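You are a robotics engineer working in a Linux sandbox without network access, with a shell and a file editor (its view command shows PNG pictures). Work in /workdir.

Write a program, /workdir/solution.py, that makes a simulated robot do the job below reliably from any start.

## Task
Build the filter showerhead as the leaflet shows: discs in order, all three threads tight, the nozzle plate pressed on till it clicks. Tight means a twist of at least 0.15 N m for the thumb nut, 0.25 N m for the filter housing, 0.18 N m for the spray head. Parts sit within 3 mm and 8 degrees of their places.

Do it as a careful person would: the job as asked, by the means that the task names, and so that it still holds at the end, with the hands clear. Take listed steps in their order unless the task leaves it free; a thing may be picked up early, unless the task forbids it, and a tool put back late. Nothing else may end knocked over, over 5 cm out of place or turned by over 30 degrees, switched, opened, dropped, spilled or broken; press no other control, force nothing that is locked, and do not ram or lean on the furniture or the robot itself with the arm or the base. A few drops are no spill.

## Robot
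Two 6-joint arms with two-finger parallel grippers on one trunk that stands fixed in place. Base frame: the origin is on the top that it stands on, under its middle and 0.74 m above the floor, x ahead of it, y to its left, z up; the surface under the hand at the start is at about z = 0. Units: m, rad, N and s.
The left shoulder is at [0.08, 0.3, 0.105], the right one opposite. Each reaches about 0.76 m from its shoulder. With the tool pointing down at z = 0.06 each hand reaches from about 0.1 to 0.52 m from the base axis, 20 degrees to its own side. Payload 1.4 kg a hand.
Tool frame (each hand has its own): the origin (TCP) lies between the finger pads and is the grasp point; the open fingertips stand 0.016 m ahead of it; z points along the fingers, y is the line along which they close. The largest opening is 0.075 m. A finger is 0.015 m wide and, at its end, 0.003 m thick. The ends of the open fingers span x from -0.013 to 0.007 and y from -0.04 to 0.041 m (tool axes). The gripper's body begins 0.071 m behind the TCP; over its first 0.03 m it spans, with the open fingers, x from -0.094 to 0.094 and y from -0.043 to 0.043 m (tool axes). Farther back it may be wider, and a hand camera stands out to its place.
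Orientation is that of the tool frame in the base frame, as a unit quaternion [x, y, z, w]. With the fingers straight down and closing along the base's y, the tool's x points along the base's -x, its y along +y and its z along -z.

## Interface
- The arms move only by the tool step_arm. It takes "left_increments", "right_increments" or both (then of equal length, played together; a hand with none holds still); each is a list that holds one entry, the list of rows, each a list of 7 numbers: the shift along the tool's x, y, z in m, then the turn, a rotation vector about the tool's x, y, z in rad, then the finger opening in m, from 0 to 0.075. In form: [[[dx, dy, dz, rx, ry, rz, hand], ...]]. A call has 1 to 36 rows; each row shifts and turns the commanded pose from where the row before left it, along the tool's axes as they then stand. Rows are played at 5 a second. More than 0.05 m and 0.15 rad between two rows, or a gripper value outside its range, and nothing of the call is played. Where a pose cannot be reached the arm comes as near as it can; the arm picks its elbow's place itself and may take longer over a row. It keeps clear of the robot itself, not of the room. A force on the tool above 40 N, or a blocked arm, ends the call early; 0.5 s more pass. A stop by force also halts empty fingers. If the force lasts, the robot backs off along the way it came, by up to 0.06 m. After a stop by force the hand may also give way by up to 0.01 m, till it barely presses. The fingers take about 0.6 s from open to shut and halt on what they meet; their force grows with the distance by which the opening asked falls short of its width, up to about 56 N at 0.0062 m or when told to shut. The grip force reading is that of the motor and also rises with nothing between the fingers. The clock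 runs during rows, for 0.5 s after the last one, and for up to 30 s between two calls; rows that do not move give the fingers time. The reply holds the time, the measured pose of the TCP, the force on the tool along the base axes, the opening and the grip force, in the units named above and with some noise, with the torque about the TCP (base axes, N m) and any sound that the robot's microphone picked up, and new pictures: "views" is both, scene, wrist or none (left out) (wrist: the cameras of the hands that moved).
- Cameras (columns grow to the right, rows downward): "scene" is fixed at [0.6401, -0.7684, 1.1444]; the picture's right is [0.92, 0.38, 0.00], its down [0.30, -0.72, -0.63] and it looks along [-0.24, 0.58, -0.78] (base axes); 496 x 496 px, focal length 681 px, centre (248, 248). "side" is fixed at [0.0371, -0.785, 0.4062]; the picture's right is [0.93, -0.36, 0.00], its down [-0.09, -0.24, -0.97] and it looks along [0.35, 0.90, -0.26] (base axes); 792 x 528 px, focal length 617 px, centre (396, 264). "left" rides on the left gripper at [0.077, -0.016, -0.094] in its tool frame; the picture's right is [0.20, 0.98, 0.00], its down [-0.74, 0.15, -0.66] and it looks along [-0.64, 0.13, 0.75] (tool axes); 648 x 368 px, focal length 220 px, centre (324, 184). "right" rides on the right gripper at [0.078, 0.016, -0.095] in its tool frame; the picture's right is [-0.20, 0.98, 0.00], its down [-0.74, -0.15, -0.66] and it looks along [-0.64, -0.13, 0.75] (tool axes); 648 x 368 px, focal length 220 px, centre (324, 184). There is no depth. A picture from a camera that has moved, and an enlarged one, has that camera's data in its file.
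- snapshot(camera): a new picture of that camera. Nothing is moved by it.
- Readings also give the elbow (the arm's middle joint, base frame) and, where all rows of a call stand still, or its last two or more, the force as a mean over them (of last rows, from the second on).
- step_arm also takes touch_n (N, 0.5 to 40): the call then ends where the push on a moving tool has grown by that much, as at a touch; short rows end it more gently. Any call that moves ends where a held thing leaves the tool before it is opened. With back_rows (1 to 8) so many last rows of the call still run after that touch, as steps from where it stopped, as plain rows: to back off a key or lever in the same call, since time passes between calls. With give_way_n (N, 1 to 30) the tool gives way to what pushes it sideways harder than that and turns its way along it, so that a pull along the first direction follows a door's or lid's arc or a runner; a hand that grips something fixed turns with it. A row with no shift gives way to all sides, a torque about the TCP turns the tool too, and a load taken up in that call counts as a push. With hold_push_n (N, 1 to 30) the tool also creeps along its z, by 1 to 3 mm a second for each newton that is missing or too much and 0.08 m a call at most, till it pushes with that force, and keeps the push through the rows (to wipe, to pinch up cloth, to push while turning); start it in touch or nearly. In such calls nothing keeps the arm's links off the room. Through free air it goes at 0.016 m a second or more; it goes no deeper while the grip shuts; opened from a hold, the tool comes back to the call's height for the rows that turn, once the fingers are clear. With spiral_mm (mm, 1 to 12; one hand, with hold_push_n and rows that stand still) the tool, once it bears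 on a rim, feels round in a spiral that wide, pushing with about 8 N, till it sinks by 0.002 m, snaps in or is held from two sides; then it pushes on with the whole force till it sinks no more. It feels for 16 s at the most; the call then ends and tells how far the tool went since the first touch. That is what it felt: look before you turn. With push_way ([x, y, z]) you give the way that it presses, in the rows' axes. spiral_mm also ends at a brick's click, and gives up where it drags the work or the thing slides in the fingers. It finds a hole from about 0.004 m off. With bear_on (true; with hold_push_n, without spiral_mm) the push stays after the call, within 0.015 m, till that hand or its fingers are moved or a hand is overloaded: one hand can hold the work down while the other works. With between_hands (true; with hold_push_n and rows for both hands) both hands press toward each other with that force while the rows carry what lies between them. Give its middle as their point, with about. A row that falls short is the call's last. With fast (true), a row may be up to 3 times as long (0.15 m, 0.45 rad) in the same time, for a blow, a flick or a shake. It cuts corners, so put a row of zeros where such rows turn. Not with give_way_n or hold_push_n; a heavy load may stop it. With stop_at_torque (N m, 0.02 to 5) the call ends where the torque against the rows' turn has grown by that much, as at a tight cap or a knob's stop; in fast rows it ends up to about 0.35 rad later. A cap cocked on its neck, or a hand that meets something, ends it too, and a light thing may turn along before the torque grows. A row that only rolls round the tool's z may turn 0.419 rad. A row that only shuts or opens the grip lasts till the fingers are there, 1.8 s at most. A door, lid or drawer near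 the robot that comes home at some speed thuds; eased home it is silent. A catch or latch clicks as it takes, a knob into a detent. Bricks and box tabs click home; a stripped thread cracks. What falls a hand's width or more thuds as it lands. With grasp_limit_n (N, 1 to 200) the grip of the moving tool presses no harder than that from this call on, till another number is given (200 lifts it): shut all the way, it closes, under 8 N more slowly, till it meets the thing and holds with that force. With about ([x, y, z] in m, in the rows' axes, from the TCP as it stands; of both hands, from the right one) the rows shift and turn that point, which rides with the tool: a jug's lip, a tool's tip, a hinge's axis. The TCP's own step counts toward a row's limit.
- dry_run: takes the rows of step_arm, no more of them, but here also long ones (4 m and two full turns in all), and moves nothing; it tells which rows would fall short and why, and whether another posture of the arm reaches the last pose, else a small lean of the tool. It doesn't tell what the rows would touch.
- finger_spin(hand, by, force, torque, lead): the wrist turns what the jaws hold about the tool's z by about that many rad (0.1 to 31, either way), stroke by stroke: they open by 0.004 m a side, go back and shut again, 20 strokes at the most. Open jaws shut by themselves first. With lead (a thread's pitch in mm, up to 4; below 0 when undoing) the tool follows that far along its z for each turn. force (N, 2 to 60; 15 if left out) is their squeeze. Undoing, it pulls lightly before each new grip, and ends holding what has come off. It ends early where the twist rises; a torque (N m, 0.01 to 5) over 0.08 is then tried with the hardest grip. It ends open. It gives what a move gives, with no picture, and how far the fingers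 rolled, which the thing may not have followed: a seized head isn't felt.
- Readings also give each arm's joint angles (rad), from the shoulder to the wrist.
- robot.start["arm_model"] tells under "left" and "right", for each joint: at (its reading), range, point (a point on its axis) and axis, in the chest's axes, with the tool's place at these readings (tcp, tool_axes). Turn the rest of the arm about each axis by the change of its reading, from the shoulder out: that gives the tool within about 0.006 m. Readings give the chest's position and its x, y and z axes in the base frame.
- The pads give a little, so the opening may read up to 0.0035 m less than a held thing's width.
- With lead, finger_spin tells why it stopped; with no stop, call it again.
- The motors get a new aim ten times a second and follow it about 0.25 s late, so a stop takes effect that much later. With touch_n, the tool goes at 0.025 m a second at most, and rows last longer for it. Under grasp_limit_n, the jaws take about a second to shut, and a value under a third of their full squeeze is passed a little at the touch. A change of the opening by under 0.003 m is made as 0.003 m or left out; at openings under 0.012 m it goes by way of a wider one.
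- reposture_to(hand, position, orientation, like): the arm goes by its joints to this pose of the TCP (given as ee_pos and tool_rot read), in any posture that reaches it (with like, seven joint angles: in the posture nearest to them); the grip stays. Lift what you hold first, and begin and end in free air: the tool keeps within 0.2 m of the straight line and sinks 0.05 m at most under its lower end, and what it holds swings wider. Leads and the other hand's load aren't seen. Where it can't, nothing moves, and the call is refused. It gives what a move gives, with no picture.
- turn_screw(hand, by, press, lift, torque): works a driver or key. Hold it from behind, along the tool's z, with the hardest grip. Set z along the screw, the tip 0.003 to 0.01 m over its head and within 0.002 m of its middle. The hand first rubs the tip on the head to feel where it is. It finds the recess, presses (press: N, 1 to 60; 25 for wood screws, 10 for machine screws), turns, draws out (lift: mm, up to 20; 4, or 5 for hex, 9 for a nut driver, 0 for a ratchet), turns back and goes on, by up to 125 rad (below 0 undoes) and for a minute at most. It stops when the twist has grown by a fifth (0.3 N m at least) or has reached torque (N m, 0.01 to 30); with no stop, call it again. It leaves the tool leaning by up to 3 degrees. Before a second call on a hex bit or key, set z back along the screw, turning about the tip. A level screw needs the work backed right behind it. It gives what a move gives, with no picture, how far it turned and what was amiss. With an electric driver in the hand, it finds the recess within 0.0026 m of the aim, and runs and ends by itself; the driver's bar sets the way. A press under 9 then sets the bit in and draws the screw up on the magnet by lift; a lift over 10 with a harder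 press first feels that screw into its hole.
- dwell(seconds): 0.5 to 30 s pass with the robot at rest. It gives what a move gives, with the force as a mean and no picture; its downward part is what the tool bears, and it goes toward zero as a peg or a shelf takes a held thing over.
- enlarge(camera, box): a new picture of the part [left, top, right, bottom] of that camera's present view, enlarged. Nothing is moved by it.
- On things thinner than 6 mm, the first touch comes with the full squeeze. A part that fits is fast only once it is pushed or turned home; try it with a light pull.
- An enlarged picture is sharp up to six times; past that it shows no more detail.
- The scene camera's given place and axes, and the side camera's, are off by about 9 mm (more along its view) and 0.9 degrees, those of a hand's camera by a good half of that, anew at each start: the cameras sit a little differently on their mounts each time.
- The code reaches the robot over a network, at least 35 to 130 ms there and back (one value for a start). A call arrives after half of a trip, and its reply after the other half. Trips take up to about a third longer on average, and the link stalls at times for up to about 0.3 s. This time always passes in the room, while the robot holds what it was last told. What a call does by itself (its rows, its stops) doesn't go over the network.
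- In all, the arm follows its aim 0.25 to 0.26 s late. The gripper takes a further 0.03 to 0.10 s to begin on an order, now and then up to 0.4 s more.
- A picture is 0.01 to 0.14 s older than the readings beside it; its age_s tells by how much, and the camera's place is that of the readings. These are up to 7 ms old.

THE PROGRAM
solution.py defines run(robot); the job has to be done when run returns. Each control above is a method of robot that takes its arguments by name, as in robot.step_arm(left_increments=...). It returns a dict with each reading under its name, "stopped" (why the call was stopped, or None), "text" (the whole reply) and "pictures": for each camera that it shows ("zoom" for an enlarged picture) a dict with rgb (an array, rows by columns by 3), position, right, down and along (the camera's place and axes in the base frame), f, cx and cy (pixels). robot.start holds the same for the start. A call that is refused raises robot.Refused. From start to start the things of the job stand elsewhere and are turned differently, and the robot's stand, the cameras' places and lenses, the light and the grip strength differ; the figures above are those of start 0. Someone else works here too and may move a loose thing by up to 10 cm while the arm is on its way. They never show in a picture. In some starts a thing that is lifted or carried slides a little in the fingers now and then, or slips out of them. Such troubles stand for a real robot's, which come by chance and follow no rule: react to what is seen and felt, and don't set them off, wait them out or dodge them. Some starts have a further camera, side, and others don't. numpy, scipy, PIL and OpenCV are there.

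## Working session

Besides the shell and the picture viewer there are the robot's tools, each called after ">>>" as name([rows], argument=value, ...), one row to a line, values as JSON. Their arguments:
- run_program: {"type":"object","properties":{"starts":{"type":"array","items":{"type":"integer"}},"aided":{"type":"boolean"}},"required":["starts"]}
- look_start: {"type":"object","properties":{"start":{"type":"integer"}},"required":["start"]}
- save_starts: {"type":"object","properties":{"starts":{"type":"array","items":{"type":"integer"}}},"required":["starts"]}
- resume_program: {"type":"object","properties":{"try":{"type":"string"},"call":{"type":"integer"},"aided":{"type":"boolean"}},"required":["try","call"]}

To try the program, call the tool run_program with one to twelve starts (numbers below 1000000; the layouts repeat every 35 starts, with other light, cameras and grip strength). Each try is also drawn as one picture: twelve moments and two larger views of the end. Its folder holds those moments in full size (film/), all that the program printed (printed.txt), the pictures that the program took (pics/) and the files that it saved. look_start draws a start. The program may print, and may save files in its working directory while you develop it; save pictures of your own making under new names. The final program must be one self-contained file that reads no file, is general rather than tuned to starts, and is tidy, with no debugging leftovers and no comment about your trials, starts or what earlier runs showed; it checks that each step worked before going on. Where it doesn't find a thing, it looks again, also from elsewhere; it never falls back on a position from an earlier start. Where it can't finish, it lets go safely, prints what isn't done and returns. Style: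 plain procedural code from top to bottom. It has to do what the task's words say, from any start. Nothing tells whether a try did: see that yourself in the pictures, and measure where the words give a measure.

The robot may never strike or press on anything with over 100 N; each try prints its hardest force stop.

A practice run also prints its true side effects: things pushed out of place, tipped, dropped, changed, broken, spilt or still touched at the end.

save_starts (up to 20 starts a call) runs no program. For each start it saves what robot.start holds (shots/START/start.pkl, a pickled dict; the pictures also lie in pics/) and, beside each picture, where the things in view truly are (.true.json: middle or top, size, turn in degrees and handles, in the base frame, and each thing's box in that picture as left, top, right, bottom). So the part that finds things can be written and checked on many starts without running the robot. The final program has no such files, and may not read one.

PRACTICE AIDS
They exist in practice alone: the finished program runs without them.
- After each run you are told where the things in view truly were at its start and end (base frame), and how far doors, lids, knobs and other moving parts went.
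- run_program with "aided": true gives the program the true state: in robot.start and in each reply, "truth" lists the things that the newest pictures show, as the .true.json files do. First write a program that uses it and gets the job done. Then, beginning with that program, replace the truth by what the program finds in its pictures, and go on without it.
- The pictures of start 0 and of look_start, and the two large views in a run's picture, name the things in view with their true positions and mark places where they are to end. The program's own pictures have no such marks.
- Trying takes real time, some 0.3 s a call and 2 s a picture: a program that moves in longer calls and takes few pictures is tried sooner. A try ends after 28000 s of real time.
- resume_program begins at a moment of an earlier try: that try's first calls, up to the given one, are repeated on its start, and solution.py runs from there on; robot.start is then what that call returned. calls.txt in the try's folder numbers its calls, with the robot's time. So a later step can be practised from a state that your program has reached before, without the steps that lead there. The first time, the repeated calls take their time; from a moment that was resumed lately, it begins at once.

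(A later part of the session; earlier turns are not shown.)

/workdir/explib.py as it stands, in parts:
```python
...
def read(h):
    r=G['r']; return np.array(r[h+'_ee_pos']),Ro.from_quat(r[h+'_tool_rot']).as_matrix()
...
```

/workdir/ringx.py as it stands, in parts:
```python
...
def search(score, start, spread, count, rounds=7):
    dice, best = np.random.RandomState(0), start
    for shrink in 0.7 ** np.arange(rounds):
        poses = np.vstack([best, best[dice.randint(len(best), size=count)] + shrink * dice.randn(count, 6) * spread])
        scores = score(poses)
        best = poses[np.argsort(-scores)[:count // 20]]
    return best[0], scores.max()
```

View /workdir/m1.png

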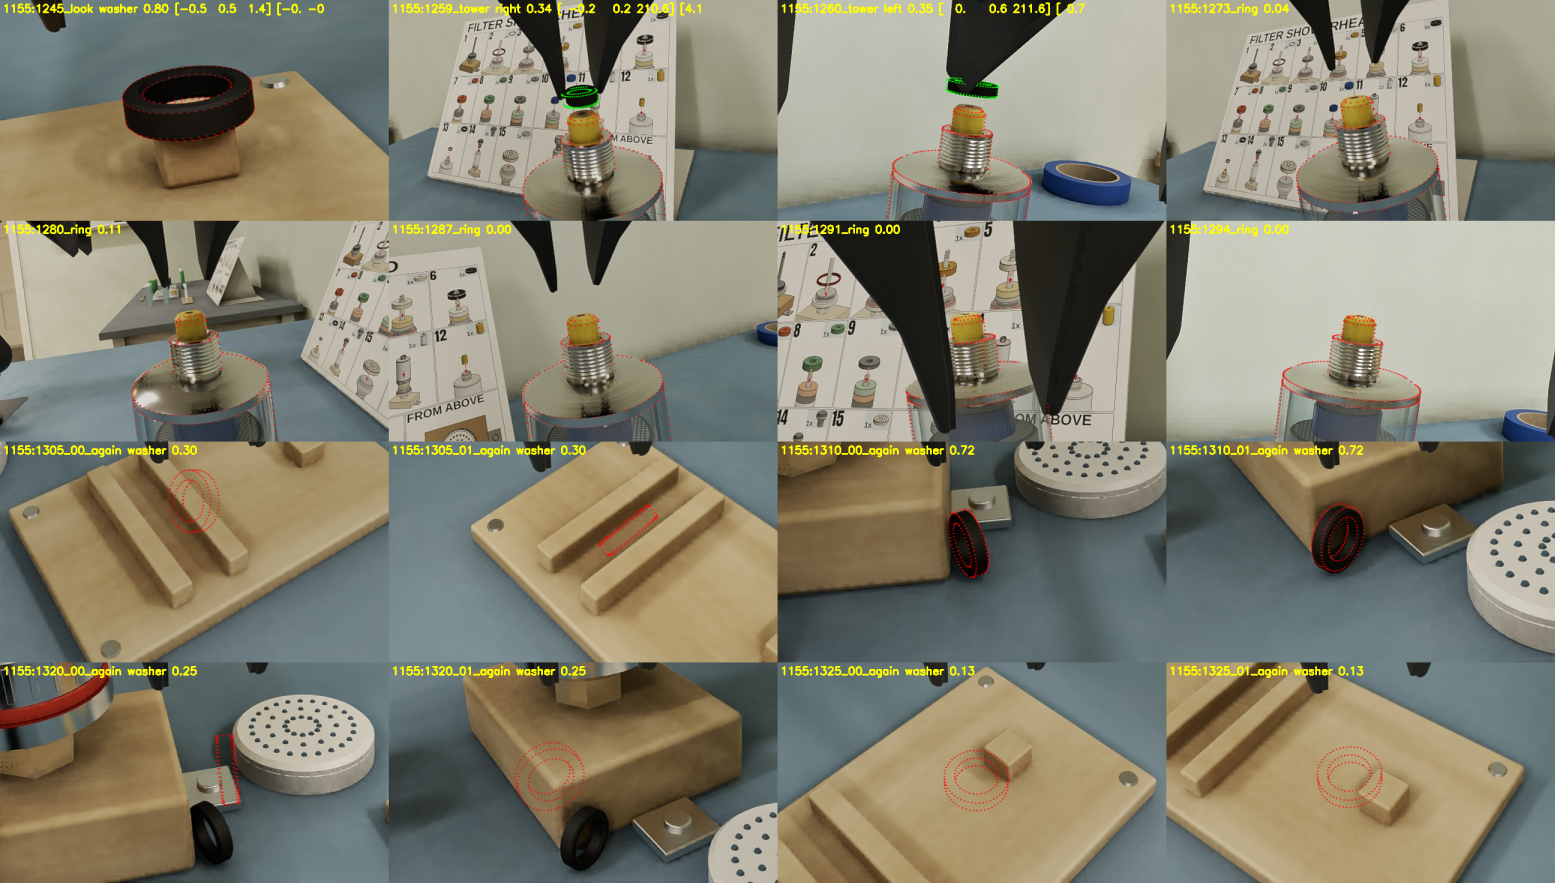

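View /workdir/m2.png

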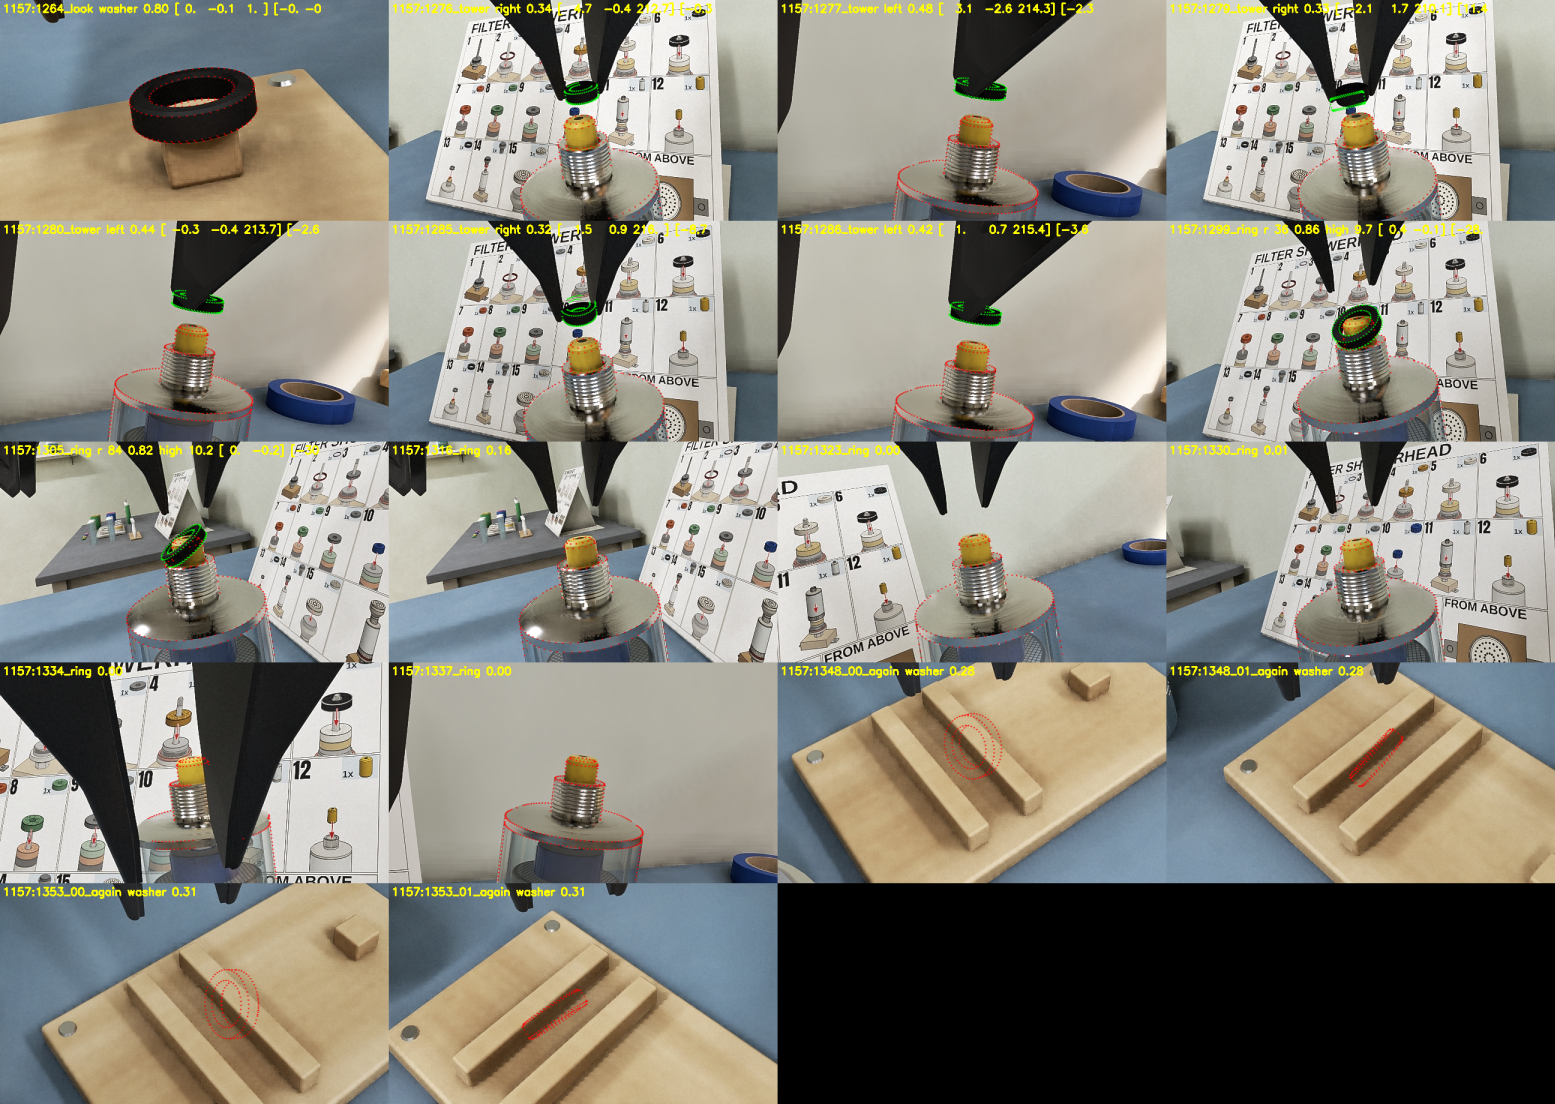

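```bash
cd /workdir && cat > st_w.py <<'EOF'
import glob,re,sys
for d in sorted(glob.glob('runs/0[789]*_start*'))+sorted(glob.glob('runs/1*_start*')):
    if int(d[5:8])<int(sys.argv[1]): continue
    try: L=open(d+'/log.txt').read()
    except: continue
    if 'checkpoint flow limiter' not in L: continue
    S=L.split('checkpoint flow limiter')[1].split('== checkpoint')[0]
    out=[]
    for l in S.split('\n'):
        l=l.strip()
        if l.startswith('sunk'): out.append('|S'+re.sub(r'\s+',' ',l[5:l.index(']')+1])+' w'+l.split(' w ')[1].replace('0.0','',1))
        elif l.startswith('ring'):
            m=re.search(r'high (\S+) \[.*?\] \[(.*?)\]',l); 
            out.append('h%s/%d'%(m[1],sum(float(x)**2 for x in m[2].split())**.5) if m else 'x')
        elif l.startswith('combed'): out.append('C'+l.split()[1]+'f'+l.split()[3])
        elif l.startswith('pushed'): out.append(l[l.index('['):l.index(']')+1])
        elif l.startswith('hooked'): out.append('H')
        elif 'thud' in l: out.append('THUD')
        elif l.startswith('TROUBLE'): out.append('!'+l[19:40])
    print(d[5:].replace('_start',':'),' '.join(out))
EOF
python st_w.py 70
```

```text
071:10 ! !ound
071:14 !
071:15 THUD ! !ound
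071:9 ! !ound
072:43 |S[ 0.1 -0.3 206.4] w129 g 3.7 x x x C202.0f0. [200.1] x
072:55 |S[ 0.4 0.4 206.1] w136 g 3.1 x x x C206.2f2.7 [196.1] x x THUD THUD THUD C198.2f0. [196.2] x
077:44 |S[ 0.5 0.4 205.7] w128 g 3.7 h11.8/35 h12.4/37 H h9.8/28 h9.6/28 C200.0f3.8 [199.5] h11.8/35 h11.9/35 C199.3f0.1 [197.2] h12.9/47 h12.6/47 THUD H x x x x x
077:45 |S[ 0.4 1. 209. ] w138 g 2.9 |S[ -0.6 -0.7 209.4] w138 g 2.2 |S[ 1.3 2.5 207.1] w139 g 2.3 h11.9/33 H h-0.4/1
077:46 |S[ 0.2 -0. 204.6] w13 g 3.7 h13.0/38 H h7.9/22 h7.7/22 C201.5f5.4 [200.7] h-0.1/1
077:47 |S[ 0.7 0.1 209.3] w14 g 2.7 |S[ 1.1 -2.8 209.2] w14 g 3.3 |S[ 1.3 1. 209.2] w14 g 3.1 |S[ 2.6 -1.6 206.2] w14 g 3.3 h10.5/31 H h8.9/27 h8.6/25 C205.0f4.0 [203.8] h0.3/2
078:16 !slipped out of the fi |S[ -0.1 0.1 206. ] w109 g 6.7 x h8.0/21 C201.6f5.5 [200.7] x x x x
078:17 !slipped out of the fi |S[ 0.4 0.3 206.4] w114 g 4.5 h7.8/21 h8.6/22 C202.0f5.4 [201.4] h0.4/1
078:18 |S[ -0. -0.1 205.9] w2 g 6.4 h8.4/24 h8.8/25 C202.1f4.9 [201.6] h0.4/2
078:22 |S[ 0.6 -0.3 205.7] w129 g 2.8 h11.9/36 H h0.2/2
078:29 |S[ 0.1 0. 204.4] w204 g 7.0 h-0.4/1 C201.8f7.4 [201.1] h-0.1/1
079:15 |S[ 0.3 0. 205.7] w136 g 3.9 h7.9/21 h8.6/25 C201.6f4.6 [201.2] h0.0/1
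079:19 !slipped out of the fi |S[ -0.6 0.4 207.8] w203 g 7.1 h0.2/1 C201.7f8.0 [200.8] h0.2/1
079:21 !slipped out of the fi |S[ -0.1 0.6 206.5] w122 g 3.6 h9.2/27 C201.4f4.5 [200.3] h0.3/1
079:23 !slipped out of the fi |S[ 0.2 -0.2 207.7] w2 g 5.7 h11.5/33 THUD H x x x x x |S[ -0.1 0.3 206.2] w135 g 2.9 THUD THUD x x x x x !d can take the washer |S[ -0.1 0.5 205.3] w111 g 5.0 x x x x x
079:25 |S[ 0.2 0. 206. ] w112 g 5.1 h11.3/32 H h0.2/1
079:26 !slipped out of the fi |S[ 0.7 -0.7 206.5] w088 g 21.2 h-0.1/1 C201.5f7.8 [200.4] h0.3/2
080:27 !slipped out of the fi |S[ -0.3 0.4 205.3] w123 g 3.1 h0.3/1 C201.2f6.3 [199.9] h0.0/1
080:28 |S[ -0. -0.1 206.6] w129 g 3.5 h0.6/2
080:30 |S[ 0.5 0.1 206.6] w114 g 4.2 h0.2/1 C201.7f6.5 [201.3] h0.3/2
080:31 |S[ -0.5 -0. 206. ] w132 g 2.6 h5.3/14 h5.8/15 C201.9f5.9 [201.4] h-0.0/0
080:32 |S[ -0.3 0.1 205.6] w129 g 3.9 h11.0/33 H h0.3/2
080:34 |S[ -0.1 0.1 205.9] w138 g 2.7 h7.0/19 h8.1/23 C202.3f4.8 [201.6] h0.4/1
081:1029 |S[ 0.8 0.2 206.9] w128 g 3.6 h13.2/40 H h8.2/24 h8.2/23 C201.3f4.1 [200.5] h-0.2/0
081:1031 |S[ 0.6 0.7 206.6] w119 g 5.2 h-0.3/1 C201.1f7.3 [200.1] h-0.3/0
081:1035 |S[ 0.8 0.4 205.5] w195 g 6.5 h8.6/24 C205.7f4.9 [204.2] h-0.2/1
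081:1037 |S[ 0. 1.1 206.8] w112 g 4.5 h8.5/23 h9.4/26 C203.4f4.6 [202.5] h0.1/1
081:1038 |S[ -0.7 -0.3 207.6] w139 g 2.1 h11.2/32 h12.3/34 H h0.4/1
081:1040 |S[ 0.4 0. 206. ] w133 g 2.7 h-0.2/1 C201.0f6.3 [200.1] h-0.2/1
082:1022 !slipped out of the fi |S[ -0.1 0.3 206.1] w113 g 5.8 h8.5/21 h9.3/26 C202.1f4.4 [201.3] h0.3/0
082:1024 !slipped out of the fi |S[ 0.7 -1.1 206.7] w113 g 6.4 h9.0/22 h9.4/27 C201.8f3.8 [200.9] h0.4/2
082:1026 |S[ 0.7 -0.4 206.7] w127 g 3.7 h8.9/25 C205.6f4.6 [200.4] h-0.4/0
082:1028 |S[ 0.3 -0.5 206.5] w129 g 3.5 h9.1/27 C203.3f4.2 [201.6] h-0.2/1
083:1018 |S[ -0.3 -0.2 205.3] w195 g 3.6 h8.4/24 h9.6/27 C203.6f3.9 [202.3] h8.3/24 h7.8/21 C201.6f4.8 [200.9] h2.6/6 h0.1/1 C202.0f7.5 [201.5] h0.1/2
083:1019 |S[ 0.2 0.2 208.1] w125 g 3.2 h11.0/33 h11.9/36 H h8.4/24 h8.5/23 C204.6f4.6 [203.6] h6.4/17 h6.7/17 C201.1f6.2 [201.1] h0.5/2
083:1025 |S[ -0.5 -0.1 205.4] w198 g 6.6 h0.1/2 C201.4f6.5 [200.4] h0.2/2
083:1039 !slipped out of the fi |S[ 1. -0.3 206.7] w133 g 3.1 h0.5/0 C203.3f7.1 [201.7] h0.3/0
083:1048 THUD !slipped out of the fi |S[ 0.9 -0.3 206.4] w115 g 5.2 h12.2/33 h12.9/37 H h-0.0/1
084:1050 |S[ 1.5 1.3 207.8] w13 g 3.2 h8.6/25 C207.1f5.0 [202.7] h0.4/2
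084:1051 |S[ 0.1 0.4 205.4] w133 g 2.2 h5.7/15 C202.1f6.8 [201.2] h0.0/1
084:1055 !slipped out of the fi !d can take the washer |S[ 0.4 0.5 203. ] w204 g 6.3 h-0.1/1 C201.5f7.4 [200.9] h-0.2/1
084:1056 |S[ 0.3 0.7 206.3] w203 g 6.5 h0.3/1 C202.0f7.1 [200.8] h0.2/1
084:1079 |S[ 0.1 0.3 206. ] w129 g 2.4 h0.2/1 C202.4f7.5 [201.9] h0.3/1
089:1088 |S[ 0.2 -0.1 206.5] w139 g 2.8 h9.3/26 h9.9/28 C200.9f4.1 [201.0] h-0.3/0
089:1097 |S[ 0.5 0.1 206.3] w115 g 5.7 h-0.0/1 C200.9f6.8 [200.6] h-0.2/1
089:1102 |S[ 0.3 -0.4 207.1] w127 g 3.8 h9.8/27 h11.2/31 H h0.3/1
089:1103 |S[ -0.3 -0.2 206.9] w198 g 5.0 h8.6/25 h8.8/26 C201.8f4.7 [201.0] h0.0/1
089:1117 |S[ 0. 0.5 209.2] w129 g 2.6 h8.5/25 C201.3f4.5 [200.2] h-0.1/1
090:1093 |S[ -0. -0.3 206.3] w127 g 3.3 h9.9/28 h10.2/29 C202.4f4.9 [200.8] h0.4/2
094:1121 |S[ -0.1 0.2 206.3] w128 g 4.1 h0.3/1 C201.6f6.4 [200.8] h-0.2/1
094:1128 |S[ 0.3 -0.5 206.1] w11 g 5.7 h0.1/2 C202.1f6.7 [200.4] h-0.0/2
094:1130 |S[ -0.1 -0.3 206. ] w127 g 2.9 h13.7/40 H h6.3/19 h6.1/17 C203.1f5.2 [200.4] h-0.1/1
094:1144 |S[ 0. 0.1 205.9] w111 g 5.7 h0.0/0 C202.5f7.9 [201.3] h0.3/1
094:1150 |S[ -0.6 0.2 205.6] w111 g 5.1 THUD x x x x x |S[ -0.2 0.9 206. ] w112 g 5.8 h-0.5/0 C201.9f6.9 [200.6] h-0.6/0
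097:1155 |S[ 0. 0.4 205.4] w129 g 4.1 THUD x x x x x !d can take the washer
097:1157 |S[ -0.1 -0.5 206.9] w129 g 3.4 h9.7/28 h10.2/30 C199.5f3.5 [196.9] THUD x x x x x
097:1159 |S[ -0. 0. 206.5] w133 g 2.8 h-0.3/1 C201.0f6.6 [200.4] h-0.1/1
097:1160 |S[ 0.9 -1.2 205.5] w131 g 2.6 h8.7/26 C203.3f4.4 [202.4] h6.2/18 h7.5/22 C202.4f5.2 [201.7] h0.0/1
097:1161 |S[ -0. 0.3 206.3] w138 g 3.2 h6.3/17 h7.1/20 C202.1f5.1 [201.9] h0.4/2
097:1162 |S[ 0.2 -0.1 206.9] w112 g 5.9 h13.1/37 H h0.1/2
```

```bash
cd /workdir && sed "s/checkpoint flow limiter/checkpoint survey/g" st_w.py | sed "s/out.append(l\[l.index('\['):l.index('\]')+1\])/out.append('>'+l[l.index('['):l.index(']')].split()[-1])/" > st_s.py; python st_s.py 78 | cut -c1-330; grep -n '"seal"\|"washer"\|"flow limiter"\|"stand"' src/i_parts.py | head -20
```

```text
078:14 |S[ 0.4 0.7 83.5] w048 g 12.5 |S[ 1. -0.3 83.6] w048 g 13.1 |S[ 0.8 1.9 83.5] w048 g 12.5 |S[ 2. -0.1 83.3] w048 g 13.1 |S[ 0.3 1.7 83.3] w048 g 12.7 |S[ 2. 0.6 83.1] w048 g 12.8 |S[ 0.1 1.3 82.9] w048 g 12.9 |S[ 0.6 0.9 83.2] w048 g 12.7 |S[ 0.4 0. 83.3] w048 g 12.8 |S[ 1.3 1.5 83.3] w048 g 12.7 |S[ 2.1 0.2 83. ] w048 g 
078:16 |S[ 0.8 -0.6 78.2] w042 g 11.7 h0.4/0 C65.7f24.8 >63.1 h0.3/0
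078:17 |S[ 0.9 -0.1 77.6] w032 g 13.6 h0.2/0 C64.8f25.0 >63.0 h0.2/0
078:18 |S[-0.5 -0.3 78.9] w044 g 11.9 h10.1/5 C75.6f23.5 >68.1 h7.7/3 h7.7/3 C73.3f24.2 >68.1 h5.9/2 h6.3/4 C72.4f25.7 >67.3 h7.9/5 h7.9/5 C71.6f25.5 >67.2 h7.9/4 h0.1/0 C66.3f25.0 >62.5 h0.1/0
078:22 |S[ 0.2 0.1 77.2] w034 g 11.6 h11.6/10 C65.2f23.8 >63.2 h0.1/1
078:29 |S[ 0.9 -1.4 78. ] w037 g 20.0 h11.2/4 h11.4/4 C73.0f23.6 >64.6 h1.1/1
079:15 |S[-0.6 -1.1 78.1] w041 g 11.5 h9.6/6 C75.0f23.7 >62.7 h0.1/0
079:19 |S[-0.6 -1. 79.3] w04 g 12.5 h0.4/0 C65.3f25.1 >62.6 h0.3/0
079:21 |S[-0.4 0.8 77.8] w032 g 12.7 h0.4/0 C65.0f25.9 >62.5 h0.2/0
079:23 |S[ 0.1 0.1 77.4] w038 g 8.2 h10.1/8 C75.3f24.6 >63.7 h8.6/8 h8.6/8 C70.0f23.6 >63.4 h8.8/8 h8.7/8 C73.7f23.6 >63.7 h8.9/8 h9.1/8 C70.6f23.7 >61.7 h0.4/0
079:25 |S[-1.6 0.6 79.6] w041 g 11.0 h7.7/6 h7.9/6 C66.5f24.3 >62.6 h0.4/0
079:26 |S[-0.2 0.2 79.8] w043 g 11.3 h11.8/10 C66.0f24.2 >61.7 h0.7/0
080:27 !ipped out of the fing |S[-0. 0.8 78.9] w035 g 12.0 h11.0/10 C75.4f24.4 >62.9 h3.0/3 h2.7/3 C65.5f25.2 >62.5 h0.1/0
080:28 |S[-0.3 -0.2 79.6] w042 g 12.1 h10.5/6 C74.9f23.7 >64.0 h7.3/5 h7.5/6 C72.4f24.8 >64.3 h4.7/4 h4.6/3 C69.6f24.2 >62.6 h1.2/1
080:30 |S[ 0.1 0.6 80. ] w042 g 11.9 h0.6/0 C65.7f26.0 >63.4 h1.3/2 h0.6/0 C65.9f24.9 >64.4 h1.5/2 h0.5/0 C65.7f25.9 >61.9 h1.0/0
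080:31 |S[ 0. -0.5 79.5] w043 g 12.0 h10.0/5 C75.0f23.9 >65.4 h7.2/6 h7.2/7 C68.6f25.0 >63.4 h2.0/2 h0.7/0 C66.7f25.2 >65.2 h0.6/0
080:32 |S[ 0.4 -0.5 77.3] w026 g 18.6 h12.8/11 C77.5f24.2 >62.0 h1.8/1 h1.6/1 C67.6f24.6 >62.5 h0.3/0
080:34 |S[ 0.2 -1.2 80.3] w044 g 11.8 h11.4/6 C75.1f24.0 >65.5 h8.8/7 h9.1/8 C67.7f24.6 >63.7 h2.0/1 h1.8/2 C67.2f24.8 >62.8 h0.6/0
081:1029 |S[-1.4 -0.2 79.3] w041 g 13.1 h10.6/7 C75.3f24.1 >65.1 h7.5/7 h7.6/7 C71.5f25.2 >64.6 h3.8/4 h3.8/3 C69.7f25.0 >63.8 h0.4/0
081:1031 |S[ 1.2 -0.3 79.8] w043 g 11.3 h13.6/13 h13.4/13 C65.5f23.4 >63.3 h0.3/0
081:1035 |S[-0.7 0.7 76.5] w033 g 12.4 h0.3/1 C65.3f25.8 >61.4 h0.5/0
081:1037 |S[ 0.7 0.5 80.2] w043 g 11.1 h11.0/7 C75.9f24.4 >66.9 h8.7/5 h8.9/6 C74.8f23.6 >66.3 h6.5/6 h6.6/6 C67.0f24.7 >64.5 h1.4/2
081:1038 |S[-0.3 -0.5 80. ] w041 g 10.1 h0.2/0 C65.1f25.8 >60.6 h0.4/0
081:1040 |S[ 0.2 -1.3 80.4] w043 g 11.6 h11.8/7 C74.8f25.2 >68.7 h10.9/6 h10.9/6 C74.9f25.5 >65.7 h8.0/5 h8.2/5 C72.6f24.7 >65.5 h5.9/4 h5.3/4 C70.1f23.5 >62.7 h3.6/4 h2.8/2 C67.3f26.2 >63.2 h0.9/0
082:1018 |S[-1. 0.1 78.4] w04 g 12.7 h10.6/3 C76.1f24.3 >67.1 h8.7/3 h8.6/3 C69.6f24.8 >65.8 h6.5/6 h6.7/6 C72.9f25.3 >63.3 h1.9/1
082:1022 |S[-0.4 0.2 79.5] w043 g 12.2 h10.8/5 h10.9/4 C70.7f24.6 >63.1 h1.2/2
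082:1024 |S[ 0.2 -0.4 76.5] w029 g 12.2 h11.5/6 C76.6f25.3 >66.3 h6.8/3 h6.9/5 C72.1f24.7 >64.8 h3.0/3 h4.6/5 C68.5f24.3 >63.1 h3.4/4 h1.0/2 C66.3f26.1 >63.1 h1.1/0
082:1026 |S[ 0.9 0.1 79.3] w035 g 12.1 h10.8/6 C69.7f24.7 >62.4 h0.4/0
082:1028 |S[-0.3 -0.9 79.9] w034 g 12.3 h11.7/10 h12.0/10 C75.3f23.9 >71.6 h11.3/10 h11.1/10 C68.7f24.0 >62.9 h0.6/2
082:1039 |S[-0.2 -0.1 80.1] w041 g 12.2 h0.9/2 C65.4f23.7 >63.3 h1.1/2 h1.1/2 C65.9f23.8 >63.9 h-0.2/1
083:1017 |S[-0.3 0.4 81.9] w049 g 13.3 h7.6/5 C67.5f24.3 >64.0 h7.2/5 h7.3/5 C73.5f23.7 >65.0 h3.6/3 h3.8/3 C69.2f25.0 >64.1 h2.0/1 h1.8/2 C67.9f25.8 >64.6 h1.4/2
083:1018 |S[-0.3 0.5 80.4] w045 g 12.2 h1.2/1 C65.8f24.4 >61.9 h0.9/1
083:1019 |S[-0.7 0.4 79.1] w033 g 13.4 h0.3/0 C64.8f24.5 >61.5 h0.4/1
083:1025 |S[-0.7 0.3 80.3] w04 g 12.4 h10.5/5 C75.3f23.4 >63.1 h10.9/10 h10.9/10 C76.1f23.2 >70.6 h11.1/10 h10.9/10 C76.6f23.2 >60.4 h1.9/2
083:1039 |S[ 0.9 0.5 77.6] w034 g 11.5 h13.8/12 h14.2/12 C67.7f23.8 h1.2/0
083:1048 |S[ 0. -0. 82.1] w045 g 12.1 h10.7/9 h10.8/9 C70.6f23.9 >69.0 h9.5/7 h16.0/15 H h15.3/15 h15.3/15 C65.4f21.6 >62.5 h16.2/15 h16.2/16 H h15.1/15 h15.1/15 C68.9f21.7 >64.2 h14.2/12 h14.4/12 C76.7f22.2 >64.4 h13.5/13 h13.6/13 C77.5f22.6 >61.4 h14.2/14 h14.3/14 C78.6f22.3 >61.4 h14.9/14 h14.8/14 C79.2f21.8 >69.3 h11.6/10 h1
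084:1050 |S[-0.5 0.3 77.4] w034 g 12.8 h0.7/0 C66.0f24.8 >61.5 h0.5/0
084:1051 |S[ 0. -0.7 77.6] w036 g 14.1 h12.2/6 C77.4f23.1 >65.0 h13.0/11 h13.0/12 C77.9f22.6 >63.7 h14.1/13 h14.2/13 C72.5f22.2 >60.5 h14.8/14 h15.2/15 C80.2f21.8 >67.2 h12.9/11 h13.0/11 C75.9f22.9 >71.5 h13.1/11 h12.9/11 C76.2f23.0 >71.8 h12.7/11 h12.7/11 C73.2f23.0 >61.9 h12.2/12 h12.2/12 C75.9f23.0 >70.3 h12.1/12 h12.1/11 C76
084:1052 |S[-0.2 0.6 79. ] w04 g 11.6 h0.4/0 C66.4f25.6 >63.1 h1.2/1 h0.2/0 C65.6f24.4 >63.1 h0.1/0
084:1055 ! not seen in the fing |S[-0.3 0.8 77.8] w037 g 12.8 h9.3/7 C73.4f24.7 >64.8 h5.2/5 h5.5/5 C70.2f24.5 >62.9 h0.9/1
084:1056 |S[-0.9 0. 78.9] w04 g 11.3 h0.6/0 C65.7f24.7 >61.9 h0.2/0
084:1079 |S[-0.4 -0.3 79.5] w04 g 11.3 h10.5/6 C75.9f24.0 >66.8 h7.0/6 h7.1/6 C67.9f24.7 >65.5 h3.2/3 h3.6/3 C70.1f25.4 >64.9 h0.9/2
089:1088 |S[-0.6 0.6 80.8] w043 g 12.6 h11.4/6 C74.3f24.0 >61.9 h0.4/0
089:1093 |S[-0.7 0.1 81.7] w043 g 12.0 h9.5/6 C74.3f24.7 >61.2 h1.3/2 h0.2/0 C66.7f24.6 >61.1 h0.5/0
089:1097 |S[-1. -0.3 78.2] w038 g 12.4 h9.5/8 C68.7f23.7 >64.0 h9.6/8 h9.7/9 C74.7f23.5 >62.2 h0.8/1
089:1102 |S[ 0.6 0.1 80.4] w043 g 13.1 h0.3/0 C66.5f25.7 >63.8 h0.4/0
089:1103 |S[-1. -0.3 79.4] w042 g 11.6 h10.7/7 C75.3f24.1 >66.7 h9.4/5 h9.5/5 C74.8f23.8 >64.8 h7.0/6 h7.0/6 C67.2f24.9 >63.5 h0.8/0
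089:1117 |S[-0.2 0.3 79.3] w041 g 12.1 h0.3/0 C64.9f24.6 >61.0 h0.2/0
094:1121 |S[ 0.5 -0.3 79.5] w04 g 12.0 h0.3/0 C65.8f24.5 >63.0 h0.7/0
094:1128 |S[-0.9 0.3 79.8] w042 g 11.6 h10.3/8 C75.4f24.4 >63.0 h5.3/5 h5.5/5 C71.6f24.3 >62.5 h0.4/0
094:1130 |S[-0.3 0. 79.6] w036 g 12.1 h10.5/6 C75.3f24.3 >63.4 h10.7/10 h10.8/10 C74.9f23.3 >69.8 h10.3/9 h10.3/9 C74.8f23.3 >60.8 h10.5/9 h10.4/9 C75.1f23.3 >61.5 h2.7/2 h2.9/2 C69.0f24.8 >63.5 h1.9/2
094:1144 |S[ 0.4 0.1 79.7] w039 g 13.3 h0.7/1 C66.3f23.7 >61.9 h0.3/0
094:1149 |S[-0.2 -0.5 80.1] w044 g 12.0 h11.0/6 C75.8f23.9 >66.4 h8.2/7 h8.2/7 C73.2f24.1 >65.5 h3.2/3 h3.4/3 C69.7f25.5 >64.6 h0.3/0
094:1150 |S[ 0.2 -0. 80.2] w045 g 11.7 h0.5/0 C65.7f25.0 >63.5 h0.4/0
097:1155 |S[ 0. 0.1 80.3] w042 g 12.6 h11.8/7 C76.2f24.6 >61.3 h0.9/0
097:1157 |S[-0.4 0.3 81.2] w044 g 12.9 h7.1/7 C72.9f24.0 >63.9 h2.4/2 h2.4/2 C66.4f25.3 >63.2 h2.1/2 h1.3/1 C66.0f23.8 >62.7 h0.3/0
097:1159 |S[ 1.3 -0.2 80.1] w04 g 12.9 h0.9/1 C65.3f25.8 >63.0 h0.9/0
097:1160 |S[-0.9 -0.3 76.8] w029 g 13.7 h11.1/9 C66.3f24.2 >62.7 h0.1/0
097:1161 |S[-0.7 -0.2 80.4] w044 g 11.5 h11.0/9 C65.1f24.6 >61.7 h0.5/0
097:1162 |S[ 0.2 0.5 77.8] w042 g 9.7 h11.6/3 h11.3/3 C76.2f23.5 >72.4 h11.6/3 h11.6/3 C75.3f23.7 >72.1 h11.8/3 h11.7/3 C76.9f23.8 >72.1 h11.8/3 h11.7/3 C76.2f23.8 >71.5 h11.8/3 h11.8/3 C75.3f23.9 >71.8 h11.8/3 h11.4/3 C75.9f23.8 >71.9 h10.4/1 h10.4/2 C75.8f24.0 >72.6 h10.6/2 h10.4/1 C75.5f24.1 >72.5 h10.4/1 h10.9/2 C77.0f24.4 >
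25:    "stand": ("block", profile((0, 52, 0), (31, 52, 1), (31, 60, 1), (24.3, 60, 0), (24.3, 73, 0), (23, 74, 1), (4.9, 74, 0),
33:    "flow limiter": ("limiter", profile((0, 0, 0), (5.2, 0, 0), (6.5, 1, 1), (6.5, 18.5, 1), (5.2, 20, 1), (0, 20, 0))),
37:    "seal": ("seal", band(25, 29.4, 5)), "washer": ("washer", band(7.1, 10.4, 5)),
50:    elif name in ("seal", "washer"):
67:    elif name == "stand":
83:        if kind in ("seal", "washer"):
101:    found = sightings(name, views, middle, reach, obstacles(*things) if name in ("seal", "washer") else obstacles(name, "seal", "washer"))
147:    spot_together(["board", "stand", *TOPS, "thumb nut", "spray head", "nozzle plate"], views)
149:    refine(discs + [things["stand"], things["thumb nut"]], views, (3, 2, 1), arms=True)
153:    for name in ("flow limiter", "housing"):
155:    for name in ("seal", "washer"):
166:    say("wall", round((edge[:3] - things["stand"]["p"]) @ tipped(edge)[:, 1] * 1000), np.degrees(edge[5]).round(1))  # dev
211:            for name in KINDS if name not in ("leaflet", "board", "housing", "seal", "washer")]
232:        fits = [best_fit([dict(things["stand"], play=(0.003, 0.003, 0.01))], [view], 3)[1] for view in near[1::2] if view["hand"] == hand]
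233:        say("stand", hand, np.round(fits, 2))  # dev
236:    for name in ("board", "housing", "seal", "washer"):
```

```bash
cd /workdir; grep -l washer e*.py; sed -n 1,158p src/i_parts.py
```

```text
e10.py
e20.py
e21.py
e22.py
e23.py
e24.py
e28.py
e29.py
e30.py
e4.py
e53.py
e54.py
e55.py
e60.py
ed1.py
ed2.py
ed4.py


# ---------------------------------------------------------------- the parts

def profile(*rows):
    """Radius and height (mm) along the side of a round body, and whether a rim shows there."""
    return np.array(rows, float) * [0.001, 0.001, 1]


def disc(hole, radius, height):
    return profile((hole, 0, 1), (radius, 0, 0), (radius, 0.3, 1), (radius, height - 0.7, 1), (radius - 0.7, height, 0),
                   (hole + 1.4, height, 0), (hole, height - 1.4, 1), (hole, 0, 0))


def band(inner, outer, height):
    return profile((inner, 0.5, 1), (inner + 0.5, 0, 0), (outer - 0.5, 0, 0), (outer, 0.5, 1), (outer, height - 0.5, 1),
                   (outer - 0.5, height, 0), (inner + 0.5, height, 0), (inner, height - 0.5, 1), (inner, 0.5, 0))


DISC, MESH = disc(5.6, 23, 13), disc(5.6, 23, 8)

# The marks by which each thing is found, and its shape.
KINDS = {
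    "leaflet": ("leaflet", None), "board": ("board", None),
    "stand": ("block", profile((0, 52, 0), (31, 52, 1), (31, 60, 1), (24.3, 60, 0), (24.3, 73, 0), (23, 74, 1), (4.9, 74, 0),
                               (4.9, 154, 1), (4.5, 154, 0), (4.5, 165.5, 0), (4.1, 166, 0), (4.1, 168, 1), (0, 168, 0))),
    "copper disc": ("copper", DISC), "clay disc": ("clay", DISC), "zeolite disc": ("zeolite", DISC),
    "carbon disc": ("carbon", DISC), "thumb nut": ("nut", disc(5.3, 14, 13)),
    "first mesh": ("pale", MESH), "second mesh": ("pale", MESH), "calcium disc": ("pale", DISC),
    "spray head": ("head", profile((0, 0, 0), (15.6, 0, 1), (15.6, 24.7, 0), (29, 43.5, 0), (29, 53.5, 1), (25, 53.5, 0),
                                   (25, 60.8, 0), (23.8, 62, 1), (0, 62, 0))),
    "nozzle plate": ("plate", profile((0, 0, 0), (29, 0, 1), (29, 10.5, 1), (27, 12.5, 0), (0, 12.5, 0))),
    "flow limiter": ("limiter", profile((0, 0, 0), (5.2, 0, 0), (6.5, 1, 1), (6.5, 18.5, 1), (5.2, 20, 1), (0, 20, 0))),
    "housing": ("housing", profile((0, 16, 0), (24.8, 16, 0), (24.8, 1.5, 0), (26.3, 0, 1), (29, 0, 1), (29, 16, 1), (28.4, 16, 0),
                                   (28.4, 110.5, 1), (28.4, 113.5, 1), (24, 116, 0), (10.4, 116, 0), (10.2, 131, 1),
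                                   (8.4, 131, 0), (7, 129.6, 1), (7, 120, 0), (0, 120, 0))),
    "seal": ("seal", band(25, 29.4, 5)), "washer": ("washer", band(7.1, 10.4, 5)),
}
# How much lighter, redder and yellower than the table the top of each disc is.
TOPS = {"copper disc": (0.08, 0.29, 0.71), "clay disc": (-0.04, 0.54, 0.53), "zeolite disc": (0.19, -0.02, 0.27),
        "carbon disc": (-0.85, 0.18, 0.11), "calcium disc": (0.48, 0.14, 0.1), "first mesh": (0.22, 0.15, 0.1), "second mesh": (0.22, 0.15, 0.1)}


def thing_at(name, pose):
    """A thing lying at a pose of its marks; its play says how far it may be from there sideways, in height and in tilt."""
    axes = tipped(pose)
    thing = {"name": name, "shape": KINDS[name][1], "p": pose[:3], "axis": axes[:, 2], "yaw": pose[5], "play": (0.01, 0.001, 0)}
    if name == "housing":
        thing.update(p=pose[:3] + axes @ [-0.0655, 0, 0.029], axis=axes[:, 0], play=(0.01, 0.002, 0.05))
    elif name in ("seal", "washer"):
        thing.update(p=pose[:3] + 0.0175 * axes[:, 2], play=(0.005, 0.003, 0.2))
    return thing


def middle_of(thing):
    return thing["p"] + (0 if thing["shape"] is None else thing["axis"] * thing["shape"][:, 1].max() / 2)


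def note(thing):
    """Enters a thing, with the room that it takes, among those that are known."""
    name, p, yaw = thing["name"], thing["p"], thing["yaw"]
    if name == "leaflet":
        posts = [post(p + turn(2, yaw) @ [0, y, 0], 0, top, (0.215, 0.1 - top / 3), yaw) for y, top in ((0.012, 0.04), (0.02, 0.1), (0.03, 0.16), (0.04, 0.22), (0.05, 0.28))]
    elif name == "board":
        posts = [post(p, 0, 0.008, (0.07, 0.04), yaw), post(p + turn(2, yaw) @ [-0.024, 0, 0], 0, 0.016, (0.015, 0.034), yaw),
                 post(p + turn(2, yaw) @ [0.046, 0, 0], 0, 0.014, (0.006, 0.006), yaw)]
    elif name == "stand":
        posts = [post(p, 0, 0.031, (0.051, 0.041), yaw), post(p, 0, 0.006, (0.071, 0.012), yaw), post(p, 0.031, 0.075), post(p, 0.005, 0.168)]
    elif name == "housing" and thing["axis"][2] < 0.7:
        yaw = np.arctan2(thing["axis"][1], thing["axis"][0])
        posts = [post(middle_of(thing), 0, top, (0.066, half), yaw) for half, top in ((0.029, 0.044), (0.02, 0.058))]
    else:
        (radius, height), lean = thing["shape"][:, :2].max(0), norm(thing["axis"][:2])
        posts = [post(middle_of(thing), np.hypot(radius, lean * height / 2), p[2] + height * abs(thing["axis"][2]) + radius * lean)]
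    things[name] = dict(thing, posts=posts)


def sightings(name, views, middle, reach, posts):
    """The thing at the places where it fits these views best, each with how sure that is; 1 is a clear sight."""
    kind, shape = KINDS[name]
    found = []
    for pose, like in [each for marks in (kind, f"{kind} rim") if marks in MARKS for each in candidates(marks, views, middle, reach, posts)]:
        if kind in ("seal", "washer"):
            pose, like = improve(partial(likeness, kind, views), pose[None], [0.004, 0.004, 0.002, 0.3, 0.3, 0], 400)
        thing = dict(thing_at(name, pose), sure=like)
        if shape is not None:
            guesses = [dict(thing, shape=each) for each in ((MESH, DISC) if kind == "pale" else (shape,))]
            fits = refine(guesses, views, (5, 3, 2, 1))
            thing = dict(guesses[fits.argmax()], sure=0.6 * like + fits.max())
        if kind == "housing" and beside(thing["p"] + np.outer([0.01, 0.06, 0.11], thing["axis"]), posts).min() < 0.018:
            thing["sure"] -= 0.3
        if kind == "block":
            turns = np.c_[np.tile([*thing["p"], 0, 0], (60, 1)), np.radians(np.arange(0, 180, 3))]
            thing["yaw"] = turns[likeness(kind, views, turns).argmax(), 5]
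        found.append(thing)
    return found


def spot(name, views, middle=TABLE, reach=0.62):
    """A thing where it fits these views best, clear of the things that are known."""
    found = sightings(name, views, middle, reach, obstacles(*things) if name in ("seal", "washer") else obstacles(name, "seal", "washer"))
    if not found:
        raise Trouble(f"the {name} is not seen")
    return max(found, key=lambda thing: thing["sure"])


def spot_together(names, views):
    """Notes things that may be mistaken for each other, the plainest first; those that seemed to lie by it are sought anew."""
    rest = [spot(name, views) for name in names]
    while rest:
        *rest, best = sorted(rest, key=lambda thing: thing["sure"])
        note(best)
        posts = np.array(things[best["name"]]["posts"])
        rest = [spot(thing["name"], views) if beside(thing["p"], posts).min() < 0.025 else thing for thing in rest]


# ---------------------------------------------------------------- looking over the table

SURVEY = np.array([[-0.3, -0.3, 1.7, 1.3, 0.3, -1.1], [0, -0.3, 1.8, 1.2, 0.5, -1.7], [0.2, -0.2, 1.4, 1.4, 0.6, -1.9],
                   [0.85, -0.42, 1.88, 1.4, 1, -1.2], [1.1, -0.55, 1.92, 1.3, 0.4, -1.8], [0.4, -0.5, 1.8, 1.3, 0.2, -1.2],
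                   [-0.2, -0.45, 1.8, 1.35, 0, 0], [-0.6, -0.4, 1.8, 1.3, -0.4, 1.4]])


def sweep(hand, swing=0.0):
    """Pictures of the table from high postures."""
    views = []
    for q in (SURVEY + [swing, 0, 0, 0, 0, 0]) * [SIDE[hand], 1, 1, 1, SIDE[hand], SIDE[hand]]:
        if clearance(hand, q, obstacles()) > 0.01:
            travel(hand, q)
            views.append(snapshot(hand))
    travel(hand, REST)
    return views


def contrast(disc, views):
    """How the tint of a disc's top differs from that of the table around it."""
    points = disc["p"] + np.array([hoop(15, 10), hoop(38, 0)])
    tints = [np.median(sample(tint(view), project(view, points)), 1) for view in views
             if inside(view, project(view, points[0])).all() and not behind_robot(view, points[0], 0).any()]
    return np.median([top - around for top, around in tints] or [np.zeros(3)], 0)


def identify(views):
    """Calibrates the arms on the views and finds everything in them; the discs are told apart by comparing their tops."""
    calibrate_roughly(views)
    note(spot("leaflet", views, TABLE, 0.85))
    spot_together(["board", "stand", *TOPS, "thumb nut", "spray head", "nozzle plate"], views)
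    discs = [things[name] for name in TOPS]
    refine(discs + [things["stand"], things["thumb nut"]], views, (3, 2, 1), arms=True)
    order = linear_sum_assignment(np.sqrt(cdist(list(TOPS.values()), [contrast(disc, views) for disc in discs])))[1]
    for name, k in zip(TOPS, order):
        note(dict(discs[k], name=name, shape=KINDS[name][1], p=discs[k]["p"] * [1, 1, 0]))
    for name in ("flow limiter", "housing"):
        note(spot(name, views))
    for name in ("seal", "washer"):
        note(spot(name, views, things["board"]["p"], 0.08))
```

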